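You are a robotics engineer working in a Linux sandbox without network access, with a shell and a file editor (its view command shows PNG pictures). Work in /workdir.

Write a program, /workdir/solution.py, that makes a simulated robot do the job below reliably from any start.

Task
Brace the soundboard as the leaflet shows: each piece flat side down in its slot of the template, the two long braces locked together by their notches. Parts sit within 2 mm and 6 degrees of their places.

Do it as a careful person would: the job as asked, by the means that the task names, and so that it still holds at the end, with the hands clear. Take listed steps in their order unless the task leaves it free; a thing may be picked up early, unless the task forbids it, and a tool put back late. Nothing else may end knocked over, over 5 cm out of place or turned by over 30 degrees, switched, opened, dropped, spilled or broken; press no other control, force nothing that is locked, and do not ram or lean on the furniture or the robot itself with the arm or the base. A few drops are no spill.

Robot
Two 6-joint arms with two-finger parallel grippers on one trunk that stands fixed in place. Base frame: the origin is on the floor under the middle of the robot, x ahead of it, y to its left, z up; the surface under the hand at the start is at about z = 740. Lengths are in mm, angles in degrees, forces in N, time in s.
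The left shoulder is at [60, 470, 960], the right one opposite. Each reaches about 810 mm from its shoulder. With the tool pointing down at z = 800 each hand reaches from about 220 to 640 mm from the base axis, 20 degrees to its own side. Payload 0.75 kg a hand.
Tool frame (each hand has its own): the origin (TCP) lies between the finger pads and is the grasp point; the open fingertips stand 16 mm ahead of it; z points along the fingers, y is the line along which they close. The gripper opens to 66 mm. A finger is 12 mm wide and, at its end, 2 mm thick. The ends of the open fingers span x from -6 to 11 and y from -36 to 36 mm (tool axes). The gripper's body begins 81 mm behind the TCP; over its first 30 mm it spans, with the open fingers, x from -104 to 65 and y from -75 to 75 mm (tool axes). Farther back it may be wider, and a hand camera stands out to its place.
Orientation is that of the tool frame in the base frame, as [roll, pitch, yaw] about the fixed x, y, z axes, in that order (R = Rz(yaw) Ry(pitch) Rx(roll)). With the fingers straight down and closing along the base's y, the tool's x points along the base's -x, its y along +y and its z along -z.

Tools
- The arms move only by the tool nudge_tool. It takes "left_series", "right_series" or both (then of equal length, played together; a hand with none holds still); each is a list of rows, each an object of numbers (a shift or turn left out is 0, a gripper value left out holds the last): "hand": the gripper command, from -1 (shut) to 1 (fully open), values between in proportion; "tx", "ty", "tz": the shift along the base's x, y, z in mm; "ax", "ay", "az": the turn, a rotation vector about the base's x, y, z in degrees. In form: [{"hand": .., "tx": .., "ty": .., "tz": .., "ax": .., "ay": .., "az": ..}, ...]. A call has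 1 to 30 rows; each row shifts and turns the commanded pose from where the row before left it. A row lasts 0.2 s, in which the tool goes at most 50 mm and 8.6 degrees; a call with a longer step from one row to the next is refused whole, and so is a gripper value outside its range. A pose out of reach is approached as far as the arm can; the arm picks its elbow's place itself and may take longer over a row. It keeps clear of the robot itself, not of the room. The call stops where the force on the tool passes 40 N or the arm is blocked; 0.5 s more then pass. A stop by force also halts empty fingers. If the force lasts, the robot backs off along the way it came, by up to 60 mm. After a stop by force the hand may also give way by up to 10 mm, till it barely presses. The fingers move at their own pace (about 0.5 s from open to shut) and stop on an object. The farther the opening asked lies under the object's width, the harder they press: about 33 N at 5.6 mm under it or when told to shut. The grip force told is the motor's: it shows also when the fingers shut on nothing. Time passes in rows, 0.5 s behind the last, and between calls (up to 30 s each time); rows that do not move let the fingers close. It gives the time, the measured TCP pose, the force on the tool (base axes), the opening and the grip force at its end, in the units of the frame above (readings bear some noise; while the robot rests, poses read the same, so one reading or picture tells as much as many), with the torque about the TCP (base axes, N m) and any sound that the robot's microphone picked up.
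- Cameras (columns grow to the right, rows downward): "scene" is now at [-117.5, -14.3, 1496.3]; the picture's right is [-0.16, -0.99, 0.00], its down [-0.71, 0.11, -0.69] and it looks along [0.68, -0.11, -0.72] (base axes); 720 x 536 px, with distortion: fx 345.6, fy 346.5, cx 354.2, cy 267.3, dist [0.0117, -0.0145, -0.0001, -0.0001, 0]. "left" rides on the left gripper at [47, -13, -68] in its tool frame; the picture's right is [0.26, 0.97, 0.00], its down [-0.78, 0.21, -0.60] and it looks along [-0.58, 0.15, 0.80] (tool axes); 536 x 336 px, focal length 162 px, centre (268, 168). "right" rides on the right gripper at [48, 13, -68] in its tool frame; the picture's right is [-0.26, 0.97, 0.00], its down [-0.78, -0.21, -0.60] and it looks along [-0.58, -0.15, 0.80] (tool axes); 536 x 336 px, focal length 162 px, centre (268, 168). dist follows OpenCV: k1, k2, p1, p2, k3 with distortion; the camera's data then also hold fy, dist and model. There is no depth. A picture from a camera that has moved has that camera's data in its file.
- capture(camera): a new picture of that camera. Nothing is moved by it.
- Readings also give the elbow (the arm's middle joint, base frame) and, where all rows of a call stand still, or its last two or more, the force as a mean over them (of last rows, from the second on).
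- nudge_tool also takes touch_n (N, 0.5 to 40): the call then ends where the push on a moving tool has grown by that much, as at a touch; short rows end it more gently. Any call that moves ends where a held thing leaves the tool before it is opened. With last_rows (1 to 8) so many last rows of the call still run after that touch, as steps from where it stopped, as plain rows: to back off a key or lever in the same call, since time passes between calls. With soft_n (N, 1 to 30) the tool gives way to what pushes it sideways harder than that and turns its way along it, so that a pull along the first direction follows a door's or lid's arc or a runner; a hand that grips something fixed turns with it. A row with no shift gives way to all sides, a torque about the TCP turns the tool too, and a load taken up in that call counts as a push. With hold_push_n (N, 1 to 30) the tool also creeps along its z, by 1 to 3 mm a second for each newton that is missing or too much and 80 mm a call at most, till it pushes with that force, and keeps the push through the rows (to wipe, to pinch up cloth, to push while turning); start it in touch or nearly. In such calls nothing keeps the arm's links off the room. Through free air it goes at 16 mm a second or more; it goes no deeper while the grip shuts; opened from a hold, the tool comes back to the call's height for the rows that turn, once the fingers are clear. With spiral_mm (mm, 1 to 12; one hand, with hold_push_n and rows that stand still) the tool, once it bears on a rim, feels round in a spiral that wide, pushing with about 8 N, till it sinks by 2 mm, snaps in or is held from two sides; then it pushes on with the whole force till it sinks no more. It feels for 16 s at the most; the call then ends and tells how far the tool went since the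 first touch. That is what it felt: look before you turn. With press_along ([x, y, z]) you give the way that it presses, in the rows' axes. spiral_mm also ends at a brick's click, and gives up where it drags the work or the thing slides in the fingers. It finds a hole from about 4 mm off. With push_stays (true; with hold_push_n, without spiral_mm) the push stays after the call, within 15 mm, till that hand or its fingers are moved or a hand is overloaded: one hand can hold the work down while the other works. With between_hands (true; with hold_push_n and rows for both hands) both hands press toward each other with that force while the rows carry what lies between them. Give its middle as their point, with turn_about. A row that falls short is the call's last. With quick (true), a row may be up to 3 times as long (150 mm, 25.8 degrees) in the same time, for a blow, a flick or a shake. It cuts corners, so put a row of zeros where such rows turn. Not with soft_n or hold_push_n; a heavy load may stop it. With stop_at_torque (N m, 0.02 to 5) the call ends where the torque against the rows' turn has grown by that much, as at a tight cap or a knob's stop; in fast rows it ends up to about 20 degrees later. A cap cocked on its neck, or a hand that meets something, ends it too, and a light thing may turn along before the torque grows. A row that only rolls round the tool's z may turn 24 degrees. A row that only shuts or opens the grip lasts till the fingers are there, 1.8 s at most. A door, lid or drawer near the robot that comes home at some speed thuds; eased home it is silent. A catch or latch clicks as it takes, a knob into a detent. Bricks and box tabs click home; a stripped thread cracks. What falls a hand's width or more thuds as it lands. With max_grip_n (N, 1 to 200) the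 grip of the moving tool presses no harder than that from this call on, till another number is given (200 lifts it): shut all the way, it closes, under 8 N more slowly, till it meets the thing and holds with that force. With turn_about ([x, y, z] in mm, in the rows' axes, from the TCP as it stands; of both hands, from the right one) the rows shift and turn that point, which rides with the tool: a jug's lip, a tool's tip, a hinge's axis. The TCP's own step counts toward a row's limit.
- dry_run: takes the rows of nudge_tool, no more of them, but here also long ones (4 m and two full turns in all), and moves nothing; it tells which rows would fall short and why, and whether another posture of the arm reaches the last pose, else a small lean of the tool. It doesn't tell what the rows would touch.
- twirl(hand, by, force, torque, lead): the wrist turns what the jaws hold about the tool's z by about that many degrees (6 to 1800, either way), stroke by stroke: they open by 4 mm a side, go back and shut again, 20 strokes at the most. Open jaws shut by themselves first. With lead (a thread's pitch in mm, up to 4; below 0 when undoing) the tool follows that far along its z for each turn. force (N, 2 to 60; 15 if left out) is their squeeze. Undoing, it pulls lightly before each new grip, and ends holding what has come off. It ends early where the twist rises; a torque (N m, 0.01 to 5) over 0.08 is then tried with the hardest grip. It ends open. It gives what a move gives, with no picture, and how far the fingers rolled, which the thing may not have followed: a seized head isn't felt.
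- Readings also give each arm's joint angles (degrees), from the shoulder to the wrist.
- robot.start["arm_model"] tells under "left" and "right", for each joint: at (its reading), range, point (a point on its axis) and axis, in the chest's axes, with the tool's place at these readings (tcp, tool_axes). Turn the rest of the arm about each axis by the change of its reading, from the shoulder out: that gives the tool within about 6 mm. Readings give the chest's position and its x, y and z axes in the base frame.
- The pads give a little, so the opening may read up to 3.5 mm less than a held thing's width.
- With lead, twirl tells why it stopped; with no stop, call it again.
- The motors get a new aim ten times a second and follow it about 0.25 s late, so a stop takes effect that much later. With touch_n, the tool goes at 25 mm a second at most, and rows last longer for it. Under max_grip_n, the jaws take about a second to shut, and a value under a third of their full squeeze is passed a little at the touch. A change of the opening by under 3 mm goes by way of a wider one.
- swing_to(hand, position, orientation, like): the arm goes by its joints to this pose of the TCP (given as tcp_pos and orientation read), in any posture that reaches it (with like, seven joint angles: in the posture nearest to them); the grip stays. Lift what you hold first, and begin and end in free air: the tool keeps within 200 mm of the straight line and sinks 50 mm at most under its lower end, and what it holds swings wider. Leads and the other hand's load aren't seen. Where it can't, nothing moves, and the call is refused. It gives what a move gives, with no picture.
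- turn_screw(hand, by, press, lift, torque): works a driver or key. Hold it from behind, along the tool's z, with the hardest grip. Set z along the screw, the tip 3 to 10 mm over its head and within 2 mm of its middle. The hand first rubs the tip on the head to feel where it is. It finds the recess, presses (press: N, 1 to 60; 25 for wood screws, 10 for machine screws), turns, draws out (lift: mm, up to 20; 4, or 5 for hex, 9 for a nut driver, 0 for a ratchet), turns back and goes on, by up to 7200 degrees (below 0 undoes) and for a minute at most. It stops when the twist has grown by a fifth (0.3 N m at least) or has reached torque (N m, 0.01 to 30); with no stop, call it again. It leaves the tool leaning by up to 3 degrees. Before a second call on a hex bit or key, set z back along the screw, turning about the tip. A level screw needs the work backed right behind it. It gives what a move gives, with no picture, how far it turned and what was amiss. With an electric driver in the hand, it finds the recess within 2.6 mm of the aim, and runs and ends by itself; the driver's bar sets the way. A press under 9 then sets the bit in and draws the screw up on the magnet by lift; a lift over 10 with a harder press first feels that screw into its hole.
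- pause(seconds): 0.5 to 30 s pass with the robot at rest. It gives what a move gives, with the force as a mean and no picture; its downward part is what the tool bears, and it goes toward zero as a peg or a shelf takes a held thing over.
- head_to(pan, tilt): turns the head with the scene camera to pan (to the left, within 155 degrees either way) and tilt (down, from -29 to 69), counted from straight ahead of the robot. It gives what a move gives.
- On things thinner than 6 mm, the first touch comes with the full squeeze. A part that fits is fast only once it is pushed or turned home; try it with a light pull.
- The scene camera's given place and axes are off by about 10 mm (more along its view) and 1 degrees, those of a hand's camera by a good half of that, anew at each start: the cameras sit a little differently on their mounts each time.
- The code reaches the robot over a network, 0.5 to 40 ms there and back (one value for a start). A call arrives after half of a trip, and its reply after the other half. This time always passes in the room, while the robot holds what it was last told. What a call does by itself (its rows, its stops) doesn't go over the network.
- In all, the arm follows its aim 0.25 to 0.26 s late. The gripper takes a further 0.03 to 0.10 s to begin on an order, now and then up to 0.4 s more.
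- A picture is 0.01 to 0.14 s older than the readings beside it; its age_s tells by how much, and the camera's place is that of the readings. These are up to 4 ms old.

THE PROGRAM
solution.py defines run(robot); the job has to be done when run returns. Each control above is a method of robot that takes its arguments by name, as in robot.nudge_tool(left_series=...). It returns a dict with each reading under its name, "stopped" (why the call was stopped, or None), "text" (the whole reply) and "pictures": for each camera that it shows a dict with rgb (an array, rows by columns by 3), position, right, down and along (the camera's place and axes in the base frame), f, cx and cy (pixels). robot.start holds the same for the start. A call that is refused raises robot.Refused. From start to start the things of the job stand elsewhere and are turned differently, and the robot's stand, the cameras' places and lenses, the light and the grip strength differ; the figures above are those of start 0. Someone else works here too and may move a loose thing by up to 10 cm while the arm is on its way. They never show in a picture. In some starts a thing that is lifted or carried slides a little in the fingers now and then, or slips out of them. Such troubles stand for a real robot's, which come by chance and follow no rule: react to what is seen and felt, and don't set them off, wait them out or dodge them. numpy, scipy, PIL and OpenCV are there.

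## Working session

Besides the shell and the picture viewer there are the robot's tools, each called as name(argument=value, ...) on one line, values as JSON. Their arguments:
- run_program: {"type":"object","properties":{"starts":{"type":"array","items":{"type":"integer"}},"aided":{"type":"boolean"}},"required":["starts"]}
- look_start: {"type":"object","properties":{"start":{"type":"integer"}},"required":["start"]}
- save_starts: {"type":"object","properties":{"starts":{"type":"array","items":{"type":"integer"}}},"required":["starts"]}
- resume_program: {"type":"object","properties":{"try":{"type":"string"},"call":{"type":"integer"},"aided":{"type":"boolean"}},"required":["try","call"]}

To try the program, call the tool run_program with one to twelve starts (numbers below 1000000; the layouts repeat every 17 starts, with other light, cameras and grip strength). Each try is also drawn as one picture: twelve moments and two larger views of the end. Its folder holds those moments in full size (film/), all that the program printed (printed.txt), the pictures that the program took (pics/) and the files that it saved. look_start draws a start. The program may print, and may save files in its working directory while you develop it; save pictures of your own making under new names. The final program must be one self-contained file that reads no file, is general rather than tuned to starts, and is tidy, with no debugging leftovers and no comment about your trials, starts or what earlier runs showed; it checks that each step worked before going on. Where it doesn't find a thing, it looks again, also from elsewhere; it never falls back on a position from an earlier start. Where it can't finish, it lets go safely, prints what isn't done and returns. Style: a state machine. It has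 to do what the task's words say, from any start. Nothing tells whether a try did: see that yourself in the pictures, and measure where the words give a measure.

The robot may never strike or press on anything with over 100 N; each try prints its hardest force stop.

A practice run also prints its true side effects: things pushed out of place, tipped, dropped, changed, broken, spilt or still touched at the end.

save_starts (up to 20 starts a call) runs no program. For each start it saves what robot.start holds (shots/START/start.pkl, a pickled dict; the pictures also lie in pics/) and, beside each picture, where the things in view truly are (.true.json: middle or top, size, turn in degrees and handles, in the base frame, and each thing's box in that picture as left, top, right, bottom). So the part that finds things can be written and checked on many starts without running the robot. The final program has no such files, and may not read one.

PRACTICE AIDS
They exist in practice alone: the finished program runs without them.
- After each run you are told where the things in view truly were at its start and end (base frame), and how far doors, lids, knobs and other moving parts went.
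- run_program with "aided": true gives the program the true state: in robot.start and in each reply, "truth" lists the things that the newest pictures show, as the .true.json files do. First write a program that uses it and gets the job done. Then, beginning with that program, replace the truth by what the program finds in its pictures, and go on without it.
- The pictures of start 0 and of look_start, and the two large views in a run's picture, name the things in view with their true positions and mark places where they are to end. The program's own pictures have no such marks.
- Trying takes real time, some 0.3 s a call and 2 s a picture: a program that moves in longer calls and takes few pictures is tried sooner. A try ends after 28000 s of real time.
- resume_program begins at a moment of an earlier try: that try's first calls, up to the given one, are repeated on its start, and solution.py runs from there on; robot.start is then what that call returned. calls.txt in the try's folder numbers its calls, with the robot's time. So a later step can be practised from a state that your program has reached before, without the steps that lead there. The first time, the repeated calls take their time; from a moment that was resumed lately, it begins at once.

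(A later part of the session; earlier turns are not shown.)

```bash
cd /workdir && cat src/l_job.py src/g_arm.py
```

```text
# ----------------------------------------------------------------------------
# The job, as a state machine: each state does one step and names the next
# ----------------------------------------------------------------------------

MOST_EFFORT = 16
MOST_ATTEMPTS = 4
MOST_PRESSES = 2
MOST_MENDS = 4


class Job:
    def __init__(self, robot):
        self.rig = Rig(robot)
        self.piece = self.move = self.touching = self.goal = None
        self.effort = self.attempts = self.presses = self.mends = 0
        self.shunned, self.lost = [], []

    def run(self):
        state = self.prepare
        while state:
            try:
                state = state()
            except (Trouble, np.linalg.LinAlgError) as trouble:
                print(f"Setback: {trouble}")
                self.effort += 1
                if isinstance(trouble, Lost) and self.piece in self.rig.standing():
                    self.forget(self.piece)
                state = self.recover if self.effort < MOST_EFFORT + 6 else None
        print("Not done: " + ", ".join(self.open_slots()) if self.open_slots() else "All pieces are in their slots.")

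    def open_slots(self):
        return [name for name in SLOTS if all(piece.slot != name for piece in self.rig.pieces)]

    def forget(self, piece):
        self.rig.pieces.remove(piece)
        self.lost.append(piece)

    def unexplained(self):
        places = self.rig.ground.places()
        for piece in self.rig.pieces:
            places = beside(piece, places)
        return places

    def missing(self):
        kinds = Counter(kind for kind, *_ in SLOTS.values()) - Counter(piece.kind for piece in self.rig.pieces)
        return list(kinds.elements())

    def take_stock(self):
        self.rig.pieces += [piece for piece in survey(self.rig.scene, self.missing(), self.unexplained())
                            if all(norm((piece.pose - other.pose)[:2, 3]) > 12 for other in self.lost)]

    # The states

    def prepare(self):
        rig = self.rig
        if not rig.look_over_bench():
            raise Trouble("the template doesn't show")
        self.take_stock()
        for arm in rig.arms:
            rig.calibrate(arm)
        return self.survey

    def survey(self):
        self.piece = None
        self.rig.look_over_bench()
        self.take_stock()
        return self.choose if self.open_slots() else self.review

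    def choose(self):
        """Of the pieces for the next slot, one that has been moved already, or else the handiest."""
        rig, slot = self.rig, self.open_slots()[0]
        pieces = [piece for piece in rig.pieces if piece.kind == SLOTS[slot][0] and not piece.slot]
        if not pieces or (SLOTS[slot][0] in self.missing() and any(piece.handled for piece in self.lost)):
            return self.search
        pieces = [piece for piece in pieces if piece.handled] or pieces
        self.piece = min(pieces, key=lambda piece: Planner(rig, piece, slot).best()[0]) if pieces[1:] else pieces[0]
        return self.examine

    def search(self):
        kind, found = SLOTS[self.open_slots()[0]][0], list(heaps(self.unexplained()))
        if self.lost:
            found.sort(key=lambda places: np.linalg.norm(places - self.lost[-1].pose[:3, 3], axis=1).min())
        for places in found:
            piece = Piece(kind, shift(*places.mean(0)))
            if hunt(self.rig, piece, places):
                self.rig.pieces.append(piece)
                self.piece, piece.handled = piece, any(lost.handled for lost in self.lost)
                self.lost = [lost for lost in self.lost if not lost.handled]
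                return self.plan if piece.shape.thin else self.examine
        self.effort += 3
        raise Trouble(f"the {kind} isn't to be found")

    def examine(self):
        rig, piece = self.rig, self.piece
        if not piece.shape.thin:
            examine(rig, piece)
        elif not hunt(rig, piece, rig.ground.about(piece.pose[:3, 3], 28)):
            raise Lost(piece)
        return self.plan if piece.kind == SLOTS[self.open_slots()[0]][0] else self.choose

    def plan(self):
        self.effort += 1
        if self.effort > MOST_EFFORT:
            return self.finish
        planner = Planner(self.rig, self.piece, self.open_slots()[0], self.shunned)
        self.touching, self.move = planner.touching(), planner.best()[1]
        if self.touching and (self.presses < MOST_PRESSES or not self.move):
            return self.press
        if not self.move:
            self.forget(self.piece)
            raise Trouble(f"no hand can bring the {self.piece.kind} to its slot")
        return self.take

    def press(self):
        self.presses += 1
        self.goal = self.touching[0]
        press_home(self.rig, self.piece, *self.touching)
        return self.check

    def take(self):
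        self.shunned.append(self.move.grip)
        take(self.rig, self.piece, self.move)
        self.shunned.pop()
        self.piece.handled, self.goal = True, self.move.goal
        self.attempts = self.presses = 0
        return self.insert if self.move.slot else self.set_down

    def set_down(self):
        set_down(self.rig, self.move.grip.arm, self.move.goal)
        return self.survey

    def insert(self):
        self.attempts += 1
        if not Insertion(self.rig, self.move, self.attempts - 1).run():
            raise Trouble(f"the {self.piece.kind} didn't go in")
        let_go(self.move.grip.arm, self.move.goal, self.move.lean)
        return self.check

    def check(self):
        rig, piece = self.rig, self.piece
        if not seated(rig, piece, self.goal, [rig.look(arm) for arm in rig.arms], 5.5 if self.presses else 3.5):
            print(f"Setback: the {piece.kind} isn't seated")
            return self.plan
        piece.slot, troubled = self.open_slots()[0], self.effort > 4
        self.effort, self.presses, self.shunned, self.lost = 0, 0, [], []
        return self.review if troubled else self.survey

    def review(self):
        """Make sure that nothing has been knocked out of its slot."""
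        rig = self.rig
        views = [view for arm in rig.arms for view in rig.tour(arm, OVERVIEWS)]
        for self.piece in [piece for slot in SLOTS for piece in rig.pieces if piece.slot == slot]:
            piece, slot = self.piece, self.piece.slot
            piece.slot = None
            if not seated(rig, piece, piece.pose, views, 5.5):
                print(f"Setback: the {piece.kind} has left its slot")
                self.mends += 1
                return self.plan if self.mends <= MOST_MENDS else self.finish
            piece.slot = slot
        return self.survey if self.open_slots() else self.finish

    def recover(self):
        """Lift the hands off the work, and go on from what they hold."""
        rig = self.rig
        for arm in rig.arms:
            if arm.load and not arm.grips():
                arm.load.pose = arm.pose @ arm.hold
                self.forget(arm.load)
                arm.load = None
            if not arm.load and arm.opening < 5:
                arm.set_fingers(8)
            if arm.pose[2, 3] < FLOOR_Z + 45:
                arm.rise(22)
            if not arm.load:
                arm.set_fingers(FULLY_OPEN)
        if any(arm.load for arm in rig.arms):
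            again = self.move.slot and self.attempts < MOST_ATTEMPTS and self.effort < MOST_EFFORT
            return self.insert if again else self.put_aside
        if self.effort > MOST_EFFORT:
            return self.finish
        return self.survey if all(arm.fingertips for arm in rig.arms) else self.prepare

    def put_aside(self):
        """Set down a piece that doesn't go in from this grip; at worst, right where it is."""
        rig, arm = self.rig, self.move.grip.arm
        self.shunned.append(self.move.grip)
        move = Planner(rig, self.piece, self.open_slots()[0], self.shunned).aside(self.move) if self.move.slot else None
        if not move:
            pose, relief = arm.pose @ arm.hold, rig.relief()
            pose = flat_pose(*pose[:3, 3], yaw_of(pose))
            move = self.move._replace(slot=None, goal=raised(pose, -relief.over(relief.known, apply(pose, self.piece.shape.bulk)).min()))
        self.move = move
        return self.set_down

    def finish(self):
        self.effort = max(self.effort, MOST_EFFORT + 1)
        for arm in self.rig.arms:
            self.rig.park(arm)
        return None


def run(robot):
    Job(robot).run()
# ----------------------------------------------------------------------------
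# An arm. Its readings are off by a shift of its base, a turn of each joint and
# a slip of the camera's mount; these are learnt from views of the template.
# ----------------------------------------------------------------------------

ERROR_SIZE = np.r_[10, 10, 4, [3] * 6, [4] * 3, [0.6] * 3]
MODEL_SPREAD = spread_of(0.6, 0.6, 0.6, 0.17, 0.17, 0.17)
# A joint gives to a torque (N m a degree), and its friction (degrees) grows with the weight on it
STIFFNESS = np.array([1.4, 3.5, 3.5, 0.8, 1.2, 0.2])
FRICTION = np.array([0.28, 0.15, 0.28, 0.12, 0.13, 0.3])
ROW_SHIFT, ROW_TURN, MOST_ROWS = 45.0, 8.0, 30
SLIDING_FORCES = (1.5, 2.5, 3.5, 4.5, 6, 7.5, 9, 11)
FULLY_OPEN = 66.0
DOWN, NO_FORCE = np.array([0, 0, -1.0]), np.zeros(3)


class Trouble(Exception):
    """A step didn't work."""


class Arm:
    def __init__(self, rig, side):
        self.rig, self.side = rig, side
        self.error, self.doubt = np.zeros(15), np.diag(ERROR_SIZE ** 2)
        self.sightings, self.fingertips = [], None
        self.correction = np.eye(4)
        self.load = self.hold = self.span = None
        self.trims, self.ways, self.pushing = np.zeros((2, 6)), np.zeros(6), None
        self.command = self.read_pose

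    def reading(self, name):
        return self.rig.reading[f"{self.side}_{name}"]

    @property
    def opening(self):
        return self.reading("opening")

    @property
    def read_pose(self):
        rotation = Rotation.from_euler("xyz", self.reading("orientation"), degrees=True).as_matrix()
        return frame(rotation, self.reading("tcp_pos"))

    @property
    def q(self):
        rounded, exact = np.delete(self.reading("joint angles"), 2), joints_for(self.side, self.read_pose)
        return exact if exact is not None and abs(exact - rounded).max() < 1 else rounded

    def tool_at(self, q, error=None):
        error = self.error if error is None else error
        return shift(*error[:3]) @ forward(self.side, q + error[3:9])

    def mount(self, error=None):
        return MOUNT[self.side] @ twist((self.error if error is None else error)[9:])

    def camera_at(self, q, error=None):
        return self.tool_at(q, error) @ self.mount(error)

    @property
    def pose(self):
        """Where the tool truly is."""
        return self.correction @ self.tool_at(self.q)

    def solve(self, pose):
        """The readings with which the tool truly stands at this pose, and the room that this leaves the joints."""
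        q = joints_for(self.side, shift(*-self.error[:3]) @ inverse(self.correction) @ pose)
        if q is None:
            return None, -np.inf
        q = q - self.error[3:9]
        return q, min(2 * (JOINT_MAX[1] - q[1]), 0.5 * (JOINT_MAX[5] - 8 - abs(q[5])), 100 - abs(q[0]),
                      q[2] - 20, 160 - q[2], 75 - abs(q[3]), q[4] - 12, 122 - q[4])

    def joints(self, pose, margin=0.0):
        q, room = self.solve(pose)
        return q if room > margin else None

    def lifted(self, q, height):
        """The readings with the tool that much higher; a stretched arm draws in for it."""
        pose = forward(self.side, q)
        wrist = pose[:3, 3] - HAND * pose[:3, 2] - shoulder(self.side)
        reach = max(norm(wrist), 585.0)
        inward = min(1.0, np.sqrt(max(reach ** 2 - (wrist[2] + height) ** 2, 0)) / norm(wrist[:2])) - 1
        return joints_for(self.side, shift(*inward * wrist[:2], height) @ pose)

    def camera_spread(self):
        q = self.q
        camera = self.camera_at(q)
        slope = jacobian(lambda error: offset(camera, self.camera_at(q, error)), self.error)[1]
        return 2 * (slope @ self.doubt @ slope.T + MODEL_SPREAD)

    def learn(self, view):
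        """Take a view that the template has located into the model of the arm's errors."""
        if (np.sqrt(np.diag(view.spread)) < [0.7, 0.7, 0.7, 0.2, 0.2, 0.2]).all():
            weights = np.linalg.cholesky(np.linalg.inv(view.spread + MODEL_SPREAD)).T
            apart = [sighting for sighting in self.sightings if abs(sighting[0] - view.q).max() > 4]
            self.sightings = apart + [(view.q, view.pose, weights)]
            self.refit()

    def refit(self):
        def misses(error):
            parts = [weights @ offset(seen, self.camera_at(q, error)) for q, seen, weights in self.sightings]
            if self.fingertips:
                view, points, pixels, normals = self.fingertips
                parts.append(((view.project(points, self.mount(error)) - pixels) * normals).sum(1) / 0.6)
            return np.concatenate(parts)

        prior = np.diag(ERROR_SIZE ** -2.0)
        for rounds in range(3 if len(self.sightings) < 8 else 1):
            value, slope = jacobian(misses, self.error)
            weight = 1 / (1 + (value / 3) ** 2) if rounds or len(self.sightings) >= 8 else np.ones(len(value))
            self.doubt = np.linalg.inv((slope.T * weight) @ slope + prior)
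            self.error = self.error - self.doubt @ (slope.T @ (weight * value) + prior @ self.error)

    def find_fingertips(self, views):
        """Learn the camera's mount from the fingertips, which stand still while the background changes."""
        view = copy.copy(views[0])
        view.rgb = np.percentile([each.rgb for each in views], 80, axis=0).astype(np.float32)
        for reach in (8, 5, 3, 2):
            view.pose = self.mount()
            edges = fingertip_edges(view, self.opening, reach)
            if edges:
                self.fingertips = (view, *edges)
                self.refit()

    def adopt(self, view):
        """Trust this view of the arm's own camera over the model, while the arm stays near."""
        self.correction = view.pose @ inverse(self.camera_at(view.q))

    def parts(self):
        pose = self.pose
        return ([apply(pose, part) for part in finger_parts(self.opening) + body_parts(self.side)]
                + [part + self.error[:3] for part in arm_parts(self.side, self.q + self.error[3:9])])

    def grips(self):
        return abs(self.opening - self.span + 1.2) < 2.8

    def points(self):
        """Points all over the hand and its load, in the tool's frame."""
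        points = np.vstack([finger_points(self.opening), body_points(self.side)])
        return np.vstack([points, apply(self.hold, self.load.shape.bulk)]) if self.load else points

    def solid(self):
        """Points all over the hand and the arm, to keep away from."""
        limbs = [filled(part, (12, 4, 4)) for part in self.parts()[-2:]]
        return cKDTree(np.vstack([apply(self.pose, self.points()), *limbs]))

    # Moving

    def lead(self, q, ways):
        """How far the joints' aims must lie from these readings, to reach them going these ways."""
        top, elbow, wrist, tool = (link[:3, 3] for link in links(self.side, q))
        out, weight = turn("z", SIDE[self.side] * q[0])[:3, 0], 0.8 * wrist + 0.2 * tool
        sag = np.array([0, (weight - top) @ out / 392, (weight - elbow) @ out / 520, 0, (tool - wrist) @ out / 700, 0])
        return ways * (FRICTION + 0.55 * abs(sag)) - sag + (self.trims * [ways < 0, ways > 0]).sum(0)

    def loaded(self, q, force):
        """How far the joints' aims must lead for the fingertips to push with this force."""
        slope = jacobian(lambda angles: apply(forward(self.side, angles), FINGERTIP), q)[1]
        return slope.T @ force / 1000 / DEG / STIFFNESS

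    def aimed(self, aim):
        return forward(self.side, np.clip(aim, JOINT_MIN + [0, 0, 10, 0, 0, 0.5], JOINT_MAX - 0.2))

    def swing(self, q):
        """Go by the joints to these readings; this also fixes the commanded pose anew."""
        self.ways, self.pushing = np.sign(q - self.q) * (abs(q - self.q) > 0.03), None
        aim = q + self.lead(q, self.ways)
        command = self.aimed(aim)
        stopped = self.rig.call("swing_to", hand=self.side, position=command[:3, 3].tolist(),
                                orientation=Rotation.from_matrix(command[:3, :3]).as_euler("xyz", True).tolist(),
                                like=np.insert(aim, 2, 0).tolist())
        self.command = self.read_pose if stopped else command
        if stopped:
            raise Trouble(f"the {self.side} arm {stopped}")

    def play(self, commands):
        """Command these poses row by row."""
        rows, last = [], self.command
        for command in commands:
            step = difference(last, command)
            count = int(np.ceil(max(norm(step[:3]) / ROW_SHIFT, norm(step[3:]) / ROW_TURN, 1)))
            rows += [dict(zip(("tx", "ty", "tz", "ax", "ay", "az"), map(float, step / count)))] * count
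            last = command
        for done in range(0, len(rows), MOST_ROWS):
            stopped = self.rig.call("nudge_tool", **{f"{self.side}_series": rows[done:done + MOST_ROWS]})
            if stopped:
                self.swing(self.q)
                raise Trouble(f"the {self.side} arm {stopped}")
        self.command = last

    def follow(self, path, forces=None):
        """Go on from the first of these readings; with forces, the shoulder bears down unless the path clearly rises."""
        commands = []
        for i in range(1, len(path)):
            ahead = path[min(i + 2, len(path) - 1)] - path[max(i - 2, 0)]
            self.ways = np.where(abs(ahead) > 0.03, np.sign(ahead), self.ways)
            if forces and ahead[1] > -0.6:
                self.ways[1] = 1
            push = self.loaded(path[i], forces[i]) if forces else 0
            commands.append(self.aimed(path[i] + self.lead(path[i], self.ways) + push))
        self.play(commands + commands[-1:])

    def move(self, path):
        self.ways, self.pushing = np.zeros(6), None
        self.follow([self.q, *path])
        if abs(path[-1] - self.q).max() > 2:
            self.swing(path[-1])

    def line(self, pose, pace):
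        """Joint readings along the straight way to a pose, pace mm to a row."""
        start = self.pose
        step = difference(start, pose)
        count = int(np.ceil(max(norm(step[:3]), 3 * norm(step[3:])) / pace)) + 1
        path = [self.joints(moved(start, step * part), -6) for part in eased(count)]
        if any(q is None for q in path):
            raise Trouble(f"the {self.side} arm can't reach there")
        return path

    def glide(self, pose, pace=8.0, within=None, tries=5):
        """Go straight to a pose; with within, correct till the fingertips are that near."""
        path = self.line(pose, pace)
        self.move(path)
        for _ in range(tries if within else 0):
            miss = difference(self.pose @ shift(*FINGERTIP), pose @ shift(*FINGERTIP))
            if norm(miss[:3]) < within and norm(miss[3:]) < 0.5 * within:
                break
            self.swing(path[-1])
            self.trims = np.clip(self.trims + 0.3 * (path[-1] - self.q) * [self.ways < 0, self.ways > 0], -0.25, 0.25)

    def rise(self, height):
        self.move([self.lifted(self.q, height * part) for part in eased(int(height / 3.5) + 1)])

    def press(self, stations):
        """Go through stations of (pose, force, rows) in touch with the work, pushing with those forces."""
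        pose, force = self.pushing or (self.pose, NO_FORCE)
        path, forces = [self.joints(pose, -20)], [force]
        self.ways = self.ways * bool(self.pushing)
        for next_pose, next_force, rows in stations:
            for part in np.arange(1, rows + 1) / rows:
                path.append(self.joints(moved(pose, part * difference(pose, next_pose)), -6))
                forces.append(force + part * (next_force - force))
            pose, force = next_pose, np.asarray(next_force, float)
        if any(q is None for q in path):
            raise Trouble(f"the {self.side} arm can't reach there")
        self.follow(path, forces)
        self.pushing = pose, force

    def slid(self, tool, step):
        """The pose with the fingertips a step aside. The wrist, which has the least friction, takes them in or out."""
        wrist = apply(tool, (0, 0, -HAND))
        out, lever = unit((wrist - shoulder(self.side)) * [1, 1, 0]), apply(tool, FINGERTIP) - wrist
        outward = (step @ out) * out
        rise = -(outward @ lever) / lever[2]
        swivel = twist(np.r_[wrist, np.cross(lever, outward - rise * DOWN) / (lever @ lever) / DEG]) @ shift(*-wrist)
        return shift(*step - outward + max(rise, 0) * DOWN) @ swivel @ tool

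    def slide(self, tool, step, way, force, done=lambda: False):
        """Push on one way, harder and harder, till the fingertips are a step from their place at a pose or meet a wall
        about there. Gives the force that keeps them there."""
        for more in SLIDING_FORCES:
            self.press([(self.slid(tool, step), force + more * way, 3 if more > 2 else 5)])
            if (step - self.astray(tool)) @ way < 0.2 * more - 0.3 or done():
                break
        debug("slid %.1f" % more, self.rig, self, getattr(self, "goal", tool) if self.load else tool)
        return force + max(more - 3.5, 0) * way

    def ease(self):
        """Stop pushing, but for a light bearing down; friction keeps the joints where they are."""
        self.ways, self.pushing = np.zeros(6), None
        self.follow([self.q] * 2, [DOWN] * 2)

    def astray(self, tool):
        """How far the fingertips are from their place at this pose."""
        return apply(self.pose, FINGERTIP) - apply(tool, FINGERTIP)

    def set_fingers(self, opening):
        row = {"hand": float(np.clip(2 * opening / FULLY_OPEN - 1, -1, 1))}
        self.rig.call("nudge_tool", **{f"{self.side}_series": [row, {"tx": 0}, {"tx": 0}]})


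def eased(count):
    """The shares of a way after each of so many rows, slow at both ends."""
    time = np.arange(1, count + 1) / count
    return time - 0.8 * np.sin(2 * np.pi * time) / (2 * np.pi)


def tool_pose(tip, heading, pitch=0.0, lean=0.0):
    """The tool with its fingertips at tip. Its camera looks toward heading, where pitch turns the fingers too;
    lean turns them to the left of that."""
    return flat_pose(*tip, heading) @ turn("x", lean) @ turn("y", -pitch) @ POINTING_DOWN @ shift(*-FINGERTIP)
```

```bash
cd /workdir && cat src/j_plan.py src/i_rig.py
```

```text
# ----------------------------------------------------------------------------
# Choosing a hand and a grip. What one grip can't carry to its slot is set down
# on the way, where either hand can take it again.
# ----------------------------------------------------------------------------

TAKING_GAP, NARROW_GAP, LEAVING_GAP = 13.0, 8.0, 5.0
DIP, THIN_DIP = 3.0, 12.0
RELAY_COST = 3.0
# Where the arm can't reach with a small piece upright, it lets it go leaning, and the piece falls back by itself
LAST_LEANS = (0, 13.5, 17, 20, 23, 26, 29, 32)

# The tool's pose in the piece's frame before the fingers close, their opening, and their lean against the piece
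Approach = namedtuple("Approach", "tool opening lean")
# The slot is None for a stop on the way; the goal is the piece's pose there, and lean is left when it is let go
Move = namedtuple("Move", "grip approach slot goal lean")
# A spot on a piece's top, and the tool's pose with its shut fingertips there, both in the piece's frame
Touch = namedtuple("Touch", "spot tool")


class Grip:
    """How a hand holds a piece, by its sides or by its ends: the tool's pose in the piece's frame."""

    def __init__(self, arm, shape, along, heading, pitch, shunned):
        self.arm, self.shape, self.along, self.heading, self.pitch = arm, shape, along, heading, pitch
        self.by_ends = heading % 180 > 0
        self.span, self.shallow = shape.length if self.by_ends else shape.width, shape.thin or self.by_ends
        self.tip = np.array([along, 3 * np.sin(heading * DEG), (1.2 if self.shallow else 5.5) + 5 * abs(np.sin(pitch * DEG))])
        self.pose = tool_pose(self.tip, heading, pitch)
        handy = 0.5 * shape.length if shape.thin else 0.2 * shape.length - 3.5
        self.cost = ((pitch - 8) / 28) ** 2 + (along / handy) ** 2 + 2 * self.by_ends
        self.cost += sum(1 + (other.pitch == pitch) for other in shunned if other.arm is arm and abs(other.along - along) < 11)

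    def approach(self, skew, lean, gap):
        """A piece may be taken askew: the closing fingers bring it into line."""
        deeper = shift(z=-self.shape.thin * self.span / 2 * abs(np.tan(lean * DEG)))
        tool = deeper @ shift(*self.tip) @ turn("z", skew) @ turn("x", lean) @ shift(*-self.tip) @ self.pose
        return Approach(tool, round((self.span + 17 * abs(np.sin(skew * DEG))) / np.cos(skew * DEG) + gap), lean)


def tipped(shape, lean=0.0, pitch=0.0):
    """A piece tipped onto the edge or the corner that the two turns bring down."""
    corner = np.array([np.sign(pitch) * shape.length / 2, -np.sign(lean) * shape.width / 2, 0])
    return shift(*corner) @ turn("x", lean) @ turn("y", pitch) @ shift(*-corner)


def misfit(shape, pose, goal):
    """How far a piece's lower corners are off their places along and across, their heights, lowest first, and its roll."""
    corners, local = shape.corners[::2], inverse(goal) @ pose
    miss = apply(local, corners) - corners
    return *abs(miss[:, :2]).max(0), np.sort(miss[:, 2]), abs(np.arcsin(local[2, 1])) / DEG


def dips(shape, tool, last_lean):
    """The leans and pitches that bring one corner of a held piece down first."""
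    lean = 8.0 if shape.notch == "down" else np.arctan((2.0 if shape.thin else 1.3) / (shape.width - 1.6)) / DEG
    leans = [np.sign(last_lean) * max(lean, abs(last_lean))] if last_lean else [lean, -lean]
    if shape.thin:
        levers = [(end, shape.length / 2 - end * apply(tool, FINGERTIP)[0]) for end in (1, -1)]
        pitches = [end * np.arcsin(THIN_DIP / lever) / DEG for end, lever in levers if lever > 0.33 * shape.length]
    else:
        pitches = [0] if shape.notch == "down" else np.array([DIP, -DIP]) / shape.length / DEG
    return [(lean, pitch) for lean in leans for pitch in pitches]


class Planner:
    """Finds the cheapest next move of a piece toward a slot; shunned are grips that have failed."""

    def __init__(self, rig, piece, slot, shunned=()):
        self.rig, self.piece, self.slot = rig, piece, slot
        self.shape = shape = piece.shape
        self.relief = rig.relief(piece)
        alongs = ((-40, -20, 0) if shape.notch else (-8, 0, 8) if shape.small
                  else (-30, -20, -10, 0, 10, 20, 30) if shape.thin else (-24, -12, 0, 12, 24))
        self.grips = [Grip(arm, shape, along, heading, pitch, shunned) for arm in rig.arms for along in alongs
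                      for heading in (0, 180) for pitch in (-24, -12, 0, 10, 20, 28, 35, 41, 46, 50)]
        self.grips += [Grip(arm, shape, 0, heading, pitch, shunned) for arm in rig.arms if shape.small
                       for heading in (90, 270) for pitch in (20, 28, 35, 41)]
        self.goals = [rig.template.slot(slot) @ turn("z", yaw) for yaw in ((0,) if shape.notch else (0, 180))]
        self.ends = {grip: self.inserting(grip) for grip in self.grips}

    def awkwardness(self, arm, tool, opening, slack=0.5):
        """The cost of a pose of the tool; the fingertips may be planned into what is known by the slack."""
        room, relief = arm.solve(tool)[1], self.relief
        if room < 1:
            return np.inf
        fingers, wider = (apply(tool, finger_points(opening + more)) for more in (0, 6))
        over_body = relief.over(relief.near, apply(tool, body_points(arm.side))).min()
        if relief.over(relief.known, fingers).min() < -slack or over_body < 5:
            return np.inf
        crowded = (relief.over(relief.likely, fingers) < -0.5).sum() + 0.5 * (relief.over(relief.likely, wider) < -0.5).sum()
        return 6 / room + 8 / over_body + (0.08 if self.shape.thin else 0.02) * crowded

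    def taking(self, grip, pose, square=False):
        """The least cost of taking the piece at a pose, and the approach for it."""
        shape, roll = self.shape, np.arcsin(pose[2, 1]) / DEG
        square, slotted = square or grip.shallow, FLOOR_Z - 1.5 < pose[2, 3] < FLOOR_Z + SLOT_DEPTH - 0.5 or abs(roll) > 8
        skews = (0, -15, 15, -30, 30, -45, 45) if shape.small and not (square or slotted) else (0,)
        leans = (0,) if square else (0, -10, 10, -18, 18, -25, 25, -31, 31)
        if shape.thin and abs(roll) > 25:
            leans = (-0.45 * roll, -0.6 * roll)
        best = np.inf, None
        for cost, skew, lean, gap in sorted(((skew / 25) ** 2 + (lean / 10) ** 2 + extra, skew, lean, gap) for skew in skews
                                            for lean in leans for gap, extra in ((TAKING_GAP, 0), (NARROW_GAP, 2))):
            if cost < best[0]:
                approach = grip.approach(skew, lean, gap)
                slack = (shape.height - 2.2 if shape.thin else 0.5) + 0.15 * abs(lean)
                cost += self.awkwardness(grip.arm, pose @ approach.tool, approach.opening, slack)
                best = min(best, (cost, approach), key=first)
        return best

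    def inserting(self, grip):
        """The least cost of putting the piece in its slot, the goal, and the lean that it takes."""
        shape, best = self.shape, (np.inf, None, 0)
        for lean in () if grip.by_ends else np.outer(LAST_LEANS, (1, -1)).flat if shape.small else (0,):
            for goal in self.goals:
                for way in dips(shape, grip.pose, 0) if shape.thin else [(lean, 0)]:
                    cost = (max(abs(lean) - 9, 0) / 6) ** 2 + (way[1] / 20) ** 2
                    if cost < best[0]:
                        cost += self.awkwardness(grip.arm, goal @ tipped(shape, *way) @ grip.pose, grip.span + LEAVING_GAP)
                        best = min(best, (cost, goal, lean), key=first)
        return best

    def resting_places(self):
        """Poses on the bench before the board, or on the template, where the piece would lie flat."""
        shape, ground = self.shape, self.rig.ground
        for x in range(-200, 121, 40):
            for y in (-190, -120, -90, -60):
                for yaw in range(0, 360 if shape.notch else 180, 45):
                    pose = self.rig.template.pose @ flat_pose(x, y, 0, yaw)
                    cells = ground.cells(apply(pose, shape.bulk * (1 + 5 / shape.high)))
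                    heights = self.relief.likely[cells] - SLOT_DEPTH * ground.slots[cells]
                    top = heights.max()
                    if (top in (BENCH_Z, FLOOR_Z + SLOT_DEPTH) and ground.bench[cells].all()
                            and (heights == top).mean() > (0.75 if shape.thin else 0.99)):
                        yield raised(pose, top - FLOOR_Z)

    def stops(self, takes):
        """The moves to a resting place with one of these (cost, grip, approach), and their costs as far as the slot."""
        onward = [grip for grip in self.grips if self.ends[grip][0] < np.inf]
        for place in self.resting_places():
            rest = min((grip.cost + self.ends[grip][0] + self.taking(grip, place, True)[0] for grip in onward), default=np.inf)
            for cost, grip, approach in takes if rest < np.inf else []:
                cost += RELAY_COST + rest + self.awkwardness(grip.arm, place @ grip.pose, grip.span + LEAVING_GAP)
                yield cost, Move(grip, approach, None, place, 0)

    def best(self):
        """The cost and the move, or None for it."""
        takes, moves = [], [(np.inf, None)]
        for grip in self.grips:
            cost, approach = self.taking(grip, self.piece.pose)
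            if cost < np.inf:
                cost += grip.cost
                takes.append((cost, grip, approach))
                if not (self.shape.thin and approach.lean):
                    moves.append((cost + self.ends[grip][0], Move(grip, approach, self.slot, *self.ends[grip][1:])))
        if min(map(first, moves)) > RELAY_COST + min(map(first, takes), default=np.inf):
            moves += self.stops(takes)
        return min(moves, key=first)

    def touching(self):
        """For a piece that is nearly in its slot: its goal, a hand and a touch to press it home with; else None."""
        shape, pose, ways = self.shape, self.piece.pose, [(np.inf, None)]
        goal = min(self.goals, key=lambda goal: misfit(shape, pose, goal)[0])
        along, across, heights, roll = misfit(shape, pose, goal)
        if along > 6 or across > 4.5 or heights[0] > 4 or roll > 40:
            return None
        x = 0.2 * shape.length * np.clip(pose[2, 0] * shape.length / 2, -1, 1)
        if shape.notch:
            x = NOTCH_AT if shape.notch == "down" else x * (abs(x - NOTCH_AT) > 14)
        spot = np.array([x, 0, shape.top(x)])
        for arm in self.rig.arms:
            bearing = np.arctan2(*(apply(pose, spot) - shoulder(arm.side))[1::-1]) / DEG
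            for pitch in (10, 18, 26, 34, 42):
                tool = tool_pose(apply(pose, spot), bearing, pitch) @ shift(-TIP_HALF_WIDTH)
                cost = (pitch / 20) ** 2 + self.awkwardness(arm, tool, 0)
                ways.append((cost, (goal, arm, Touch(spot, inverse(pose) @ tool))))
        return min(ways, key=first)[1]

    def aside(self, move):
        """The move that sets the piece down from the grip in which it is held, or None."""
        return min([(np.inf, None), *self.stops([(0, move.grip, move.approach)])], key=first)[1]


# ----------------------------------------------------------------------------
# The robot as a whole: looking, and finding a way through the air
# ----------------------------------------------------------------------------

TRAVEL_GAP = 20.0
HANDS_APART = 28.0
PARKED = {side: tool_pose((270, -455 * sign, 1030), 0) for side, sign in SIDE.items()}
DRAWING_IN = np.array([0, -0.9, 1, 0, -0.1, 0])
# Stations over the template, as seen from a shoulder: bearing, radius, height, heading, pitch, lean
OVERVIEWS = ((-9, 500, 830, 0, 10, 0), (9, 500, 830, 0, 10, 0), (0, 600, 830, 0, 20, 0))
LESSONS = ((0, 560, 900, 0, 10, 0), (-12, 620, 860, 0, 25, 0), (10, 540, 840, -60, 0, -10),
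           (-10, 540, 840, 60, 0, 10), (0, 660, 830, 0, 35, 0), (0, 470, 900, 0, 15, 15), (0, 570, 830, 140, 0, 0))


class Rig:
    def __init__(self, robot):
        self.robot, self.reading = robot, robot.start
        self.arms = [Arm(self, side) for side in SIDE]
        self.template = self.ground = self.scene = self.first_scene = None
        self.pieces = []

    def call(self, name, **arguments):
        """Use one of the robot's controls; what it says where it stopped early."""
        try:
            self.reading = getattr(self.robot, name)(**arguments)
        except self.robot.Refused as refusal:
            raise Trouble(f"{name} was refused: {refusal}")
        return self.reading["stopped"]

    def other(self, arm):
        return self.arms[arm is self.arms[0]]

    def nearest(self, point):
        return min(self.arms, key=lambda arm: norm(point - shoulder(arm.side)))

    def standing(self, without=None):
        held = [arm.load for arm in self.arms]
        return [piece for piece in self.pieces if piece is not without and piece not in held]

    def neighbours(self, piece):
        return [other for other in self.standing(piece) if norm((other.pose - piece.pose)[:3, 3]) < 250]

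    def relief(self, without=None):
        return Relief(self.ground, self.standing(without))

    # Looking

    def look_over_bench(self):
        """A picture of the whole bench with the arms out of the way; False where the template doesn't show."""
        for arm in self.arms:
            self.park(arm)
        picture = self.robot.capture(camera="scene")["pictures"]["scene"]
        if self.template:
            scene = View("scene", picture, self.scene.pose, self.scene.spread, self.gains)
        else:
            scene = View("scene", picture, given_pose(picture), None)
            self.template = Template.search(scene)
            if not self.template:
                return False
            self.gains = self.template.gains(scene)
            scene.balance(self.gains)
            self.first_scene = scene
        scene.hidden = shadow(scene, self.arms[0].parts() + self.arms[1].parts())
        self.scene, self.ground = scene, Ground(self.template, scene, self.first_scene)
        return True

    def blind_spots(self, camera, arm, tool, opening):
        return shadow(camera, [apply(tool, part) for part in finger_parts(opening)] + self.other(arm).parts())

    def look(self, arm):
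        """A view of a hand's camera, set right by the template where that shows."""
        picture = self.robot.capture(camera=arm.side)["pictures"][arm.side]
        view = View(arm.side, picture, arm.camera_at(arm.q), arm.camera_spread())
        view.q = arm.q
        view.hidden = self.blind_spots(view, arm, arm.tool_at(arm.q), arm.opening)
        view.covered = shadow(view, [apply(piece.pose, piece.shape.corners) for piece in self.standing()]
                              + [apply(each.pose @ each.hold, each.load.shape.corners) for each in self.arms if each.load])
        self.template.filled = [piece.slot for piece in self.pieces if piece.slot]
        if self.template.locate(view, 3 if len(arm.sightings) < 4 else 1):
            arm.learn(view)
        self.ground.carve(view)
        return view

    def tour(self, arm, stations):
        """Views of the template from those stations that the arm can get to."""
        foot = shoulder(arm.side) * [1, 1, 0]
        toward = np.arctan2(*(self.template.pose[:3, 3] - foot)[1::-1]) / DEG
        views = []
        self.park(self.other(arm))
        for bearing, radius, height, heading, pitch, lean in stations:
            tip = foot + apply(turn("z", toward + bearing), [radius, 0, height])
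            path = self.route(arm, tool_pose(tip, toward + heading * SIDE[arm.side], pitch, lean), self.relief(), 30)
            if path:
                arm.move(path)
                views.append(self.look(arm))
        return views

    def calibrate(self, arm):
        views = self.tour(arm, LESSONS)
        if len(arm.sightings) < 3:
            raise Trouble(f"the {arm.side} hand's camera doesn't find the template")
        arm.find_fingertips(views)

    def view_of(self, arm, piece, spread, suits=lambda camera: True):
        """Look at a piece from the place that tells most about it, among those that suit; None if there is none."""
        shape, pose, others = piece.shape, piece.pose, self.neighbours(piece)
        relief, points, other_arm, choices = self.relief(), arm.points(), self.other(arm).solid(), []
        middle, foot = apply(pose, shape.high * [0, 0, 0.6]), shoulder(arm.side)
        for heading in np.arctan2(*(middle - foot)[1::-1]) / DEG + np.arange(-120, 121, 24):
            for pitch, aside in ((0, 20), (15, 25), (30, 20), (32, 28)):
                for distance in np.array([0, 40, 90, 150]) + max(100, 0.45 * shape.length):
                    tool = tool_pose((0, 0, 0), heading, pitch)
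                    sight = (tool @ turn("y", -aside))[:3, 2]
                    tool = shift(*middle - distance * sight - (tool @ arm.mount())[:3, 3]) @ tool
                    camera = Camera(self.robot.start["pictures"][arm.side], tool @ arm.mount())
                    if (arm.joints(tool, 2) is not None and relief.over(relief.near, apply(tool, points)).min() > 14
                            and other_arm.query(apply(tool, points))[0].min() > HANDS_APART):
                        camera.hidden = self.blind_spots(camera, arm, tool, arm.opening)
                        if suits(camera):
                            choices.append((shape.doubt(camera, pose, spread, others), tool))
                        break
        for _, tool in sorted(choices, key=lambda choice: choice[0]):
            path = self.route(arm, tool, relief)
            if path:
                arm.move(path)
                return self.look(arm)
        return None

    # Moving

    def route(self, arm, pose, relief, least=-np.inf):
        """Joint readings that lead up, across and down to a pose; None where there is no way."""
        arm.correction = np.eye(4)
        start, goal, points, other_arm = arm.q, arm.joints(pose, -4), arm.points(), self.other(arm).solid()
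        if goal is None or relief.over(relief.near, apply(pose, points)).min() < least:
            return None

        def apart(q):
            near = np.r_[apply(arm.tool_at(q), points[::4]), filled(arm_parts(arm.side, q)[0], (8, 3, 3))]
            return min(other_arm.query(near, distance_upper_bound=HANDS_APART)[0].min(), HANDS_APART)

        ways = []
        for drawn_in in (0, 10, 22, 36):
            across = detour(start, goal, drawn_in)
            lifts = [TRAVEL_GAP - relief.over(relief.near, apply(arm.tool_at(q), points)).min() for q in across]
            lifts = ndimage.uniform_filter1d(ndimage.maximum_filter1d(np.maximum(lifts, 0), 5), 5)
            ways.append((lifts.max() + 2 * drawn_in, across, lifts))
        closest = min(apart(start) - 3, apart(goal) - 3, HANDS_APART - 4)
        for _, across, lifts in sorted(ways, key=first):
            path = ([arm.lifted(start, lifts[0] * part) for part in eased(int(lifts[0] / 9 + 1.9))]
                    + [arm.lifted(q, lift) for q, lift in zip(across, lifts)]
                    + [arm.lifted(goal, lifts[-1] * (1 - part)) for part in eased(int(lifts[-1] / 7 + 1.9))])
            if lifts.max() < 150 and all(q is not None and apart(q) > max(closest, 8) for q in path):
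                return path
        return None

    def travel(self, arm, pose):
        path = self.route(arm, pose, self.relief())
        if not path:
            raise Trouble(f"the {arm.side} arm finds no way")
        arm.move(path)

    def park(self, arm):
        """Take an arm out of the way; where it finds no way, the other goes first, or it draws in."""
        if not self.ground:
            arm.swing(arm.joints(PARKED[arm.side]))
            return
        for mover in (arm, self.other(arm), arm):
            if norm((arm.pose - PARKED[arm.side])[:3, 3]) < 50:
                return
            path = None if mover.load and mover is not arm else self.route(mover, PARKED[mover.side], self.relief())
            if path:
                mover.move(path)
        if not path:
            arm.move([arm.q + part * 15 * DRAWING_IN for part in eased(8)])
            self.travel(arm, PARKED[arm.side])


def detour(start, goal, drawn_in):
    """Joint readings from start to goal; the arm draws in by so many degrees before it goes across."""
    corners = [start, *(q + drawn_in * min(1, max(0, 130 - q[2]) / 50) * DRAWING_IN for q in (start, goal)), goal]
    lengths = np.r_[0, np.cumsum(abs(np.diff(corners, axis=0)).max(1) + 1e-6)]
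    along = np.r_[0, eased(int(lengths[-1] / 4) + 3)] * lengths[-1]
    path = np.array([np.interp(along, lengths, joint) for joint in np.transpose(corners)]).T
    return np.vstack([start, ndimage.uniform_filter1d(path, 3, axis=0)[1:-1], goal])
```

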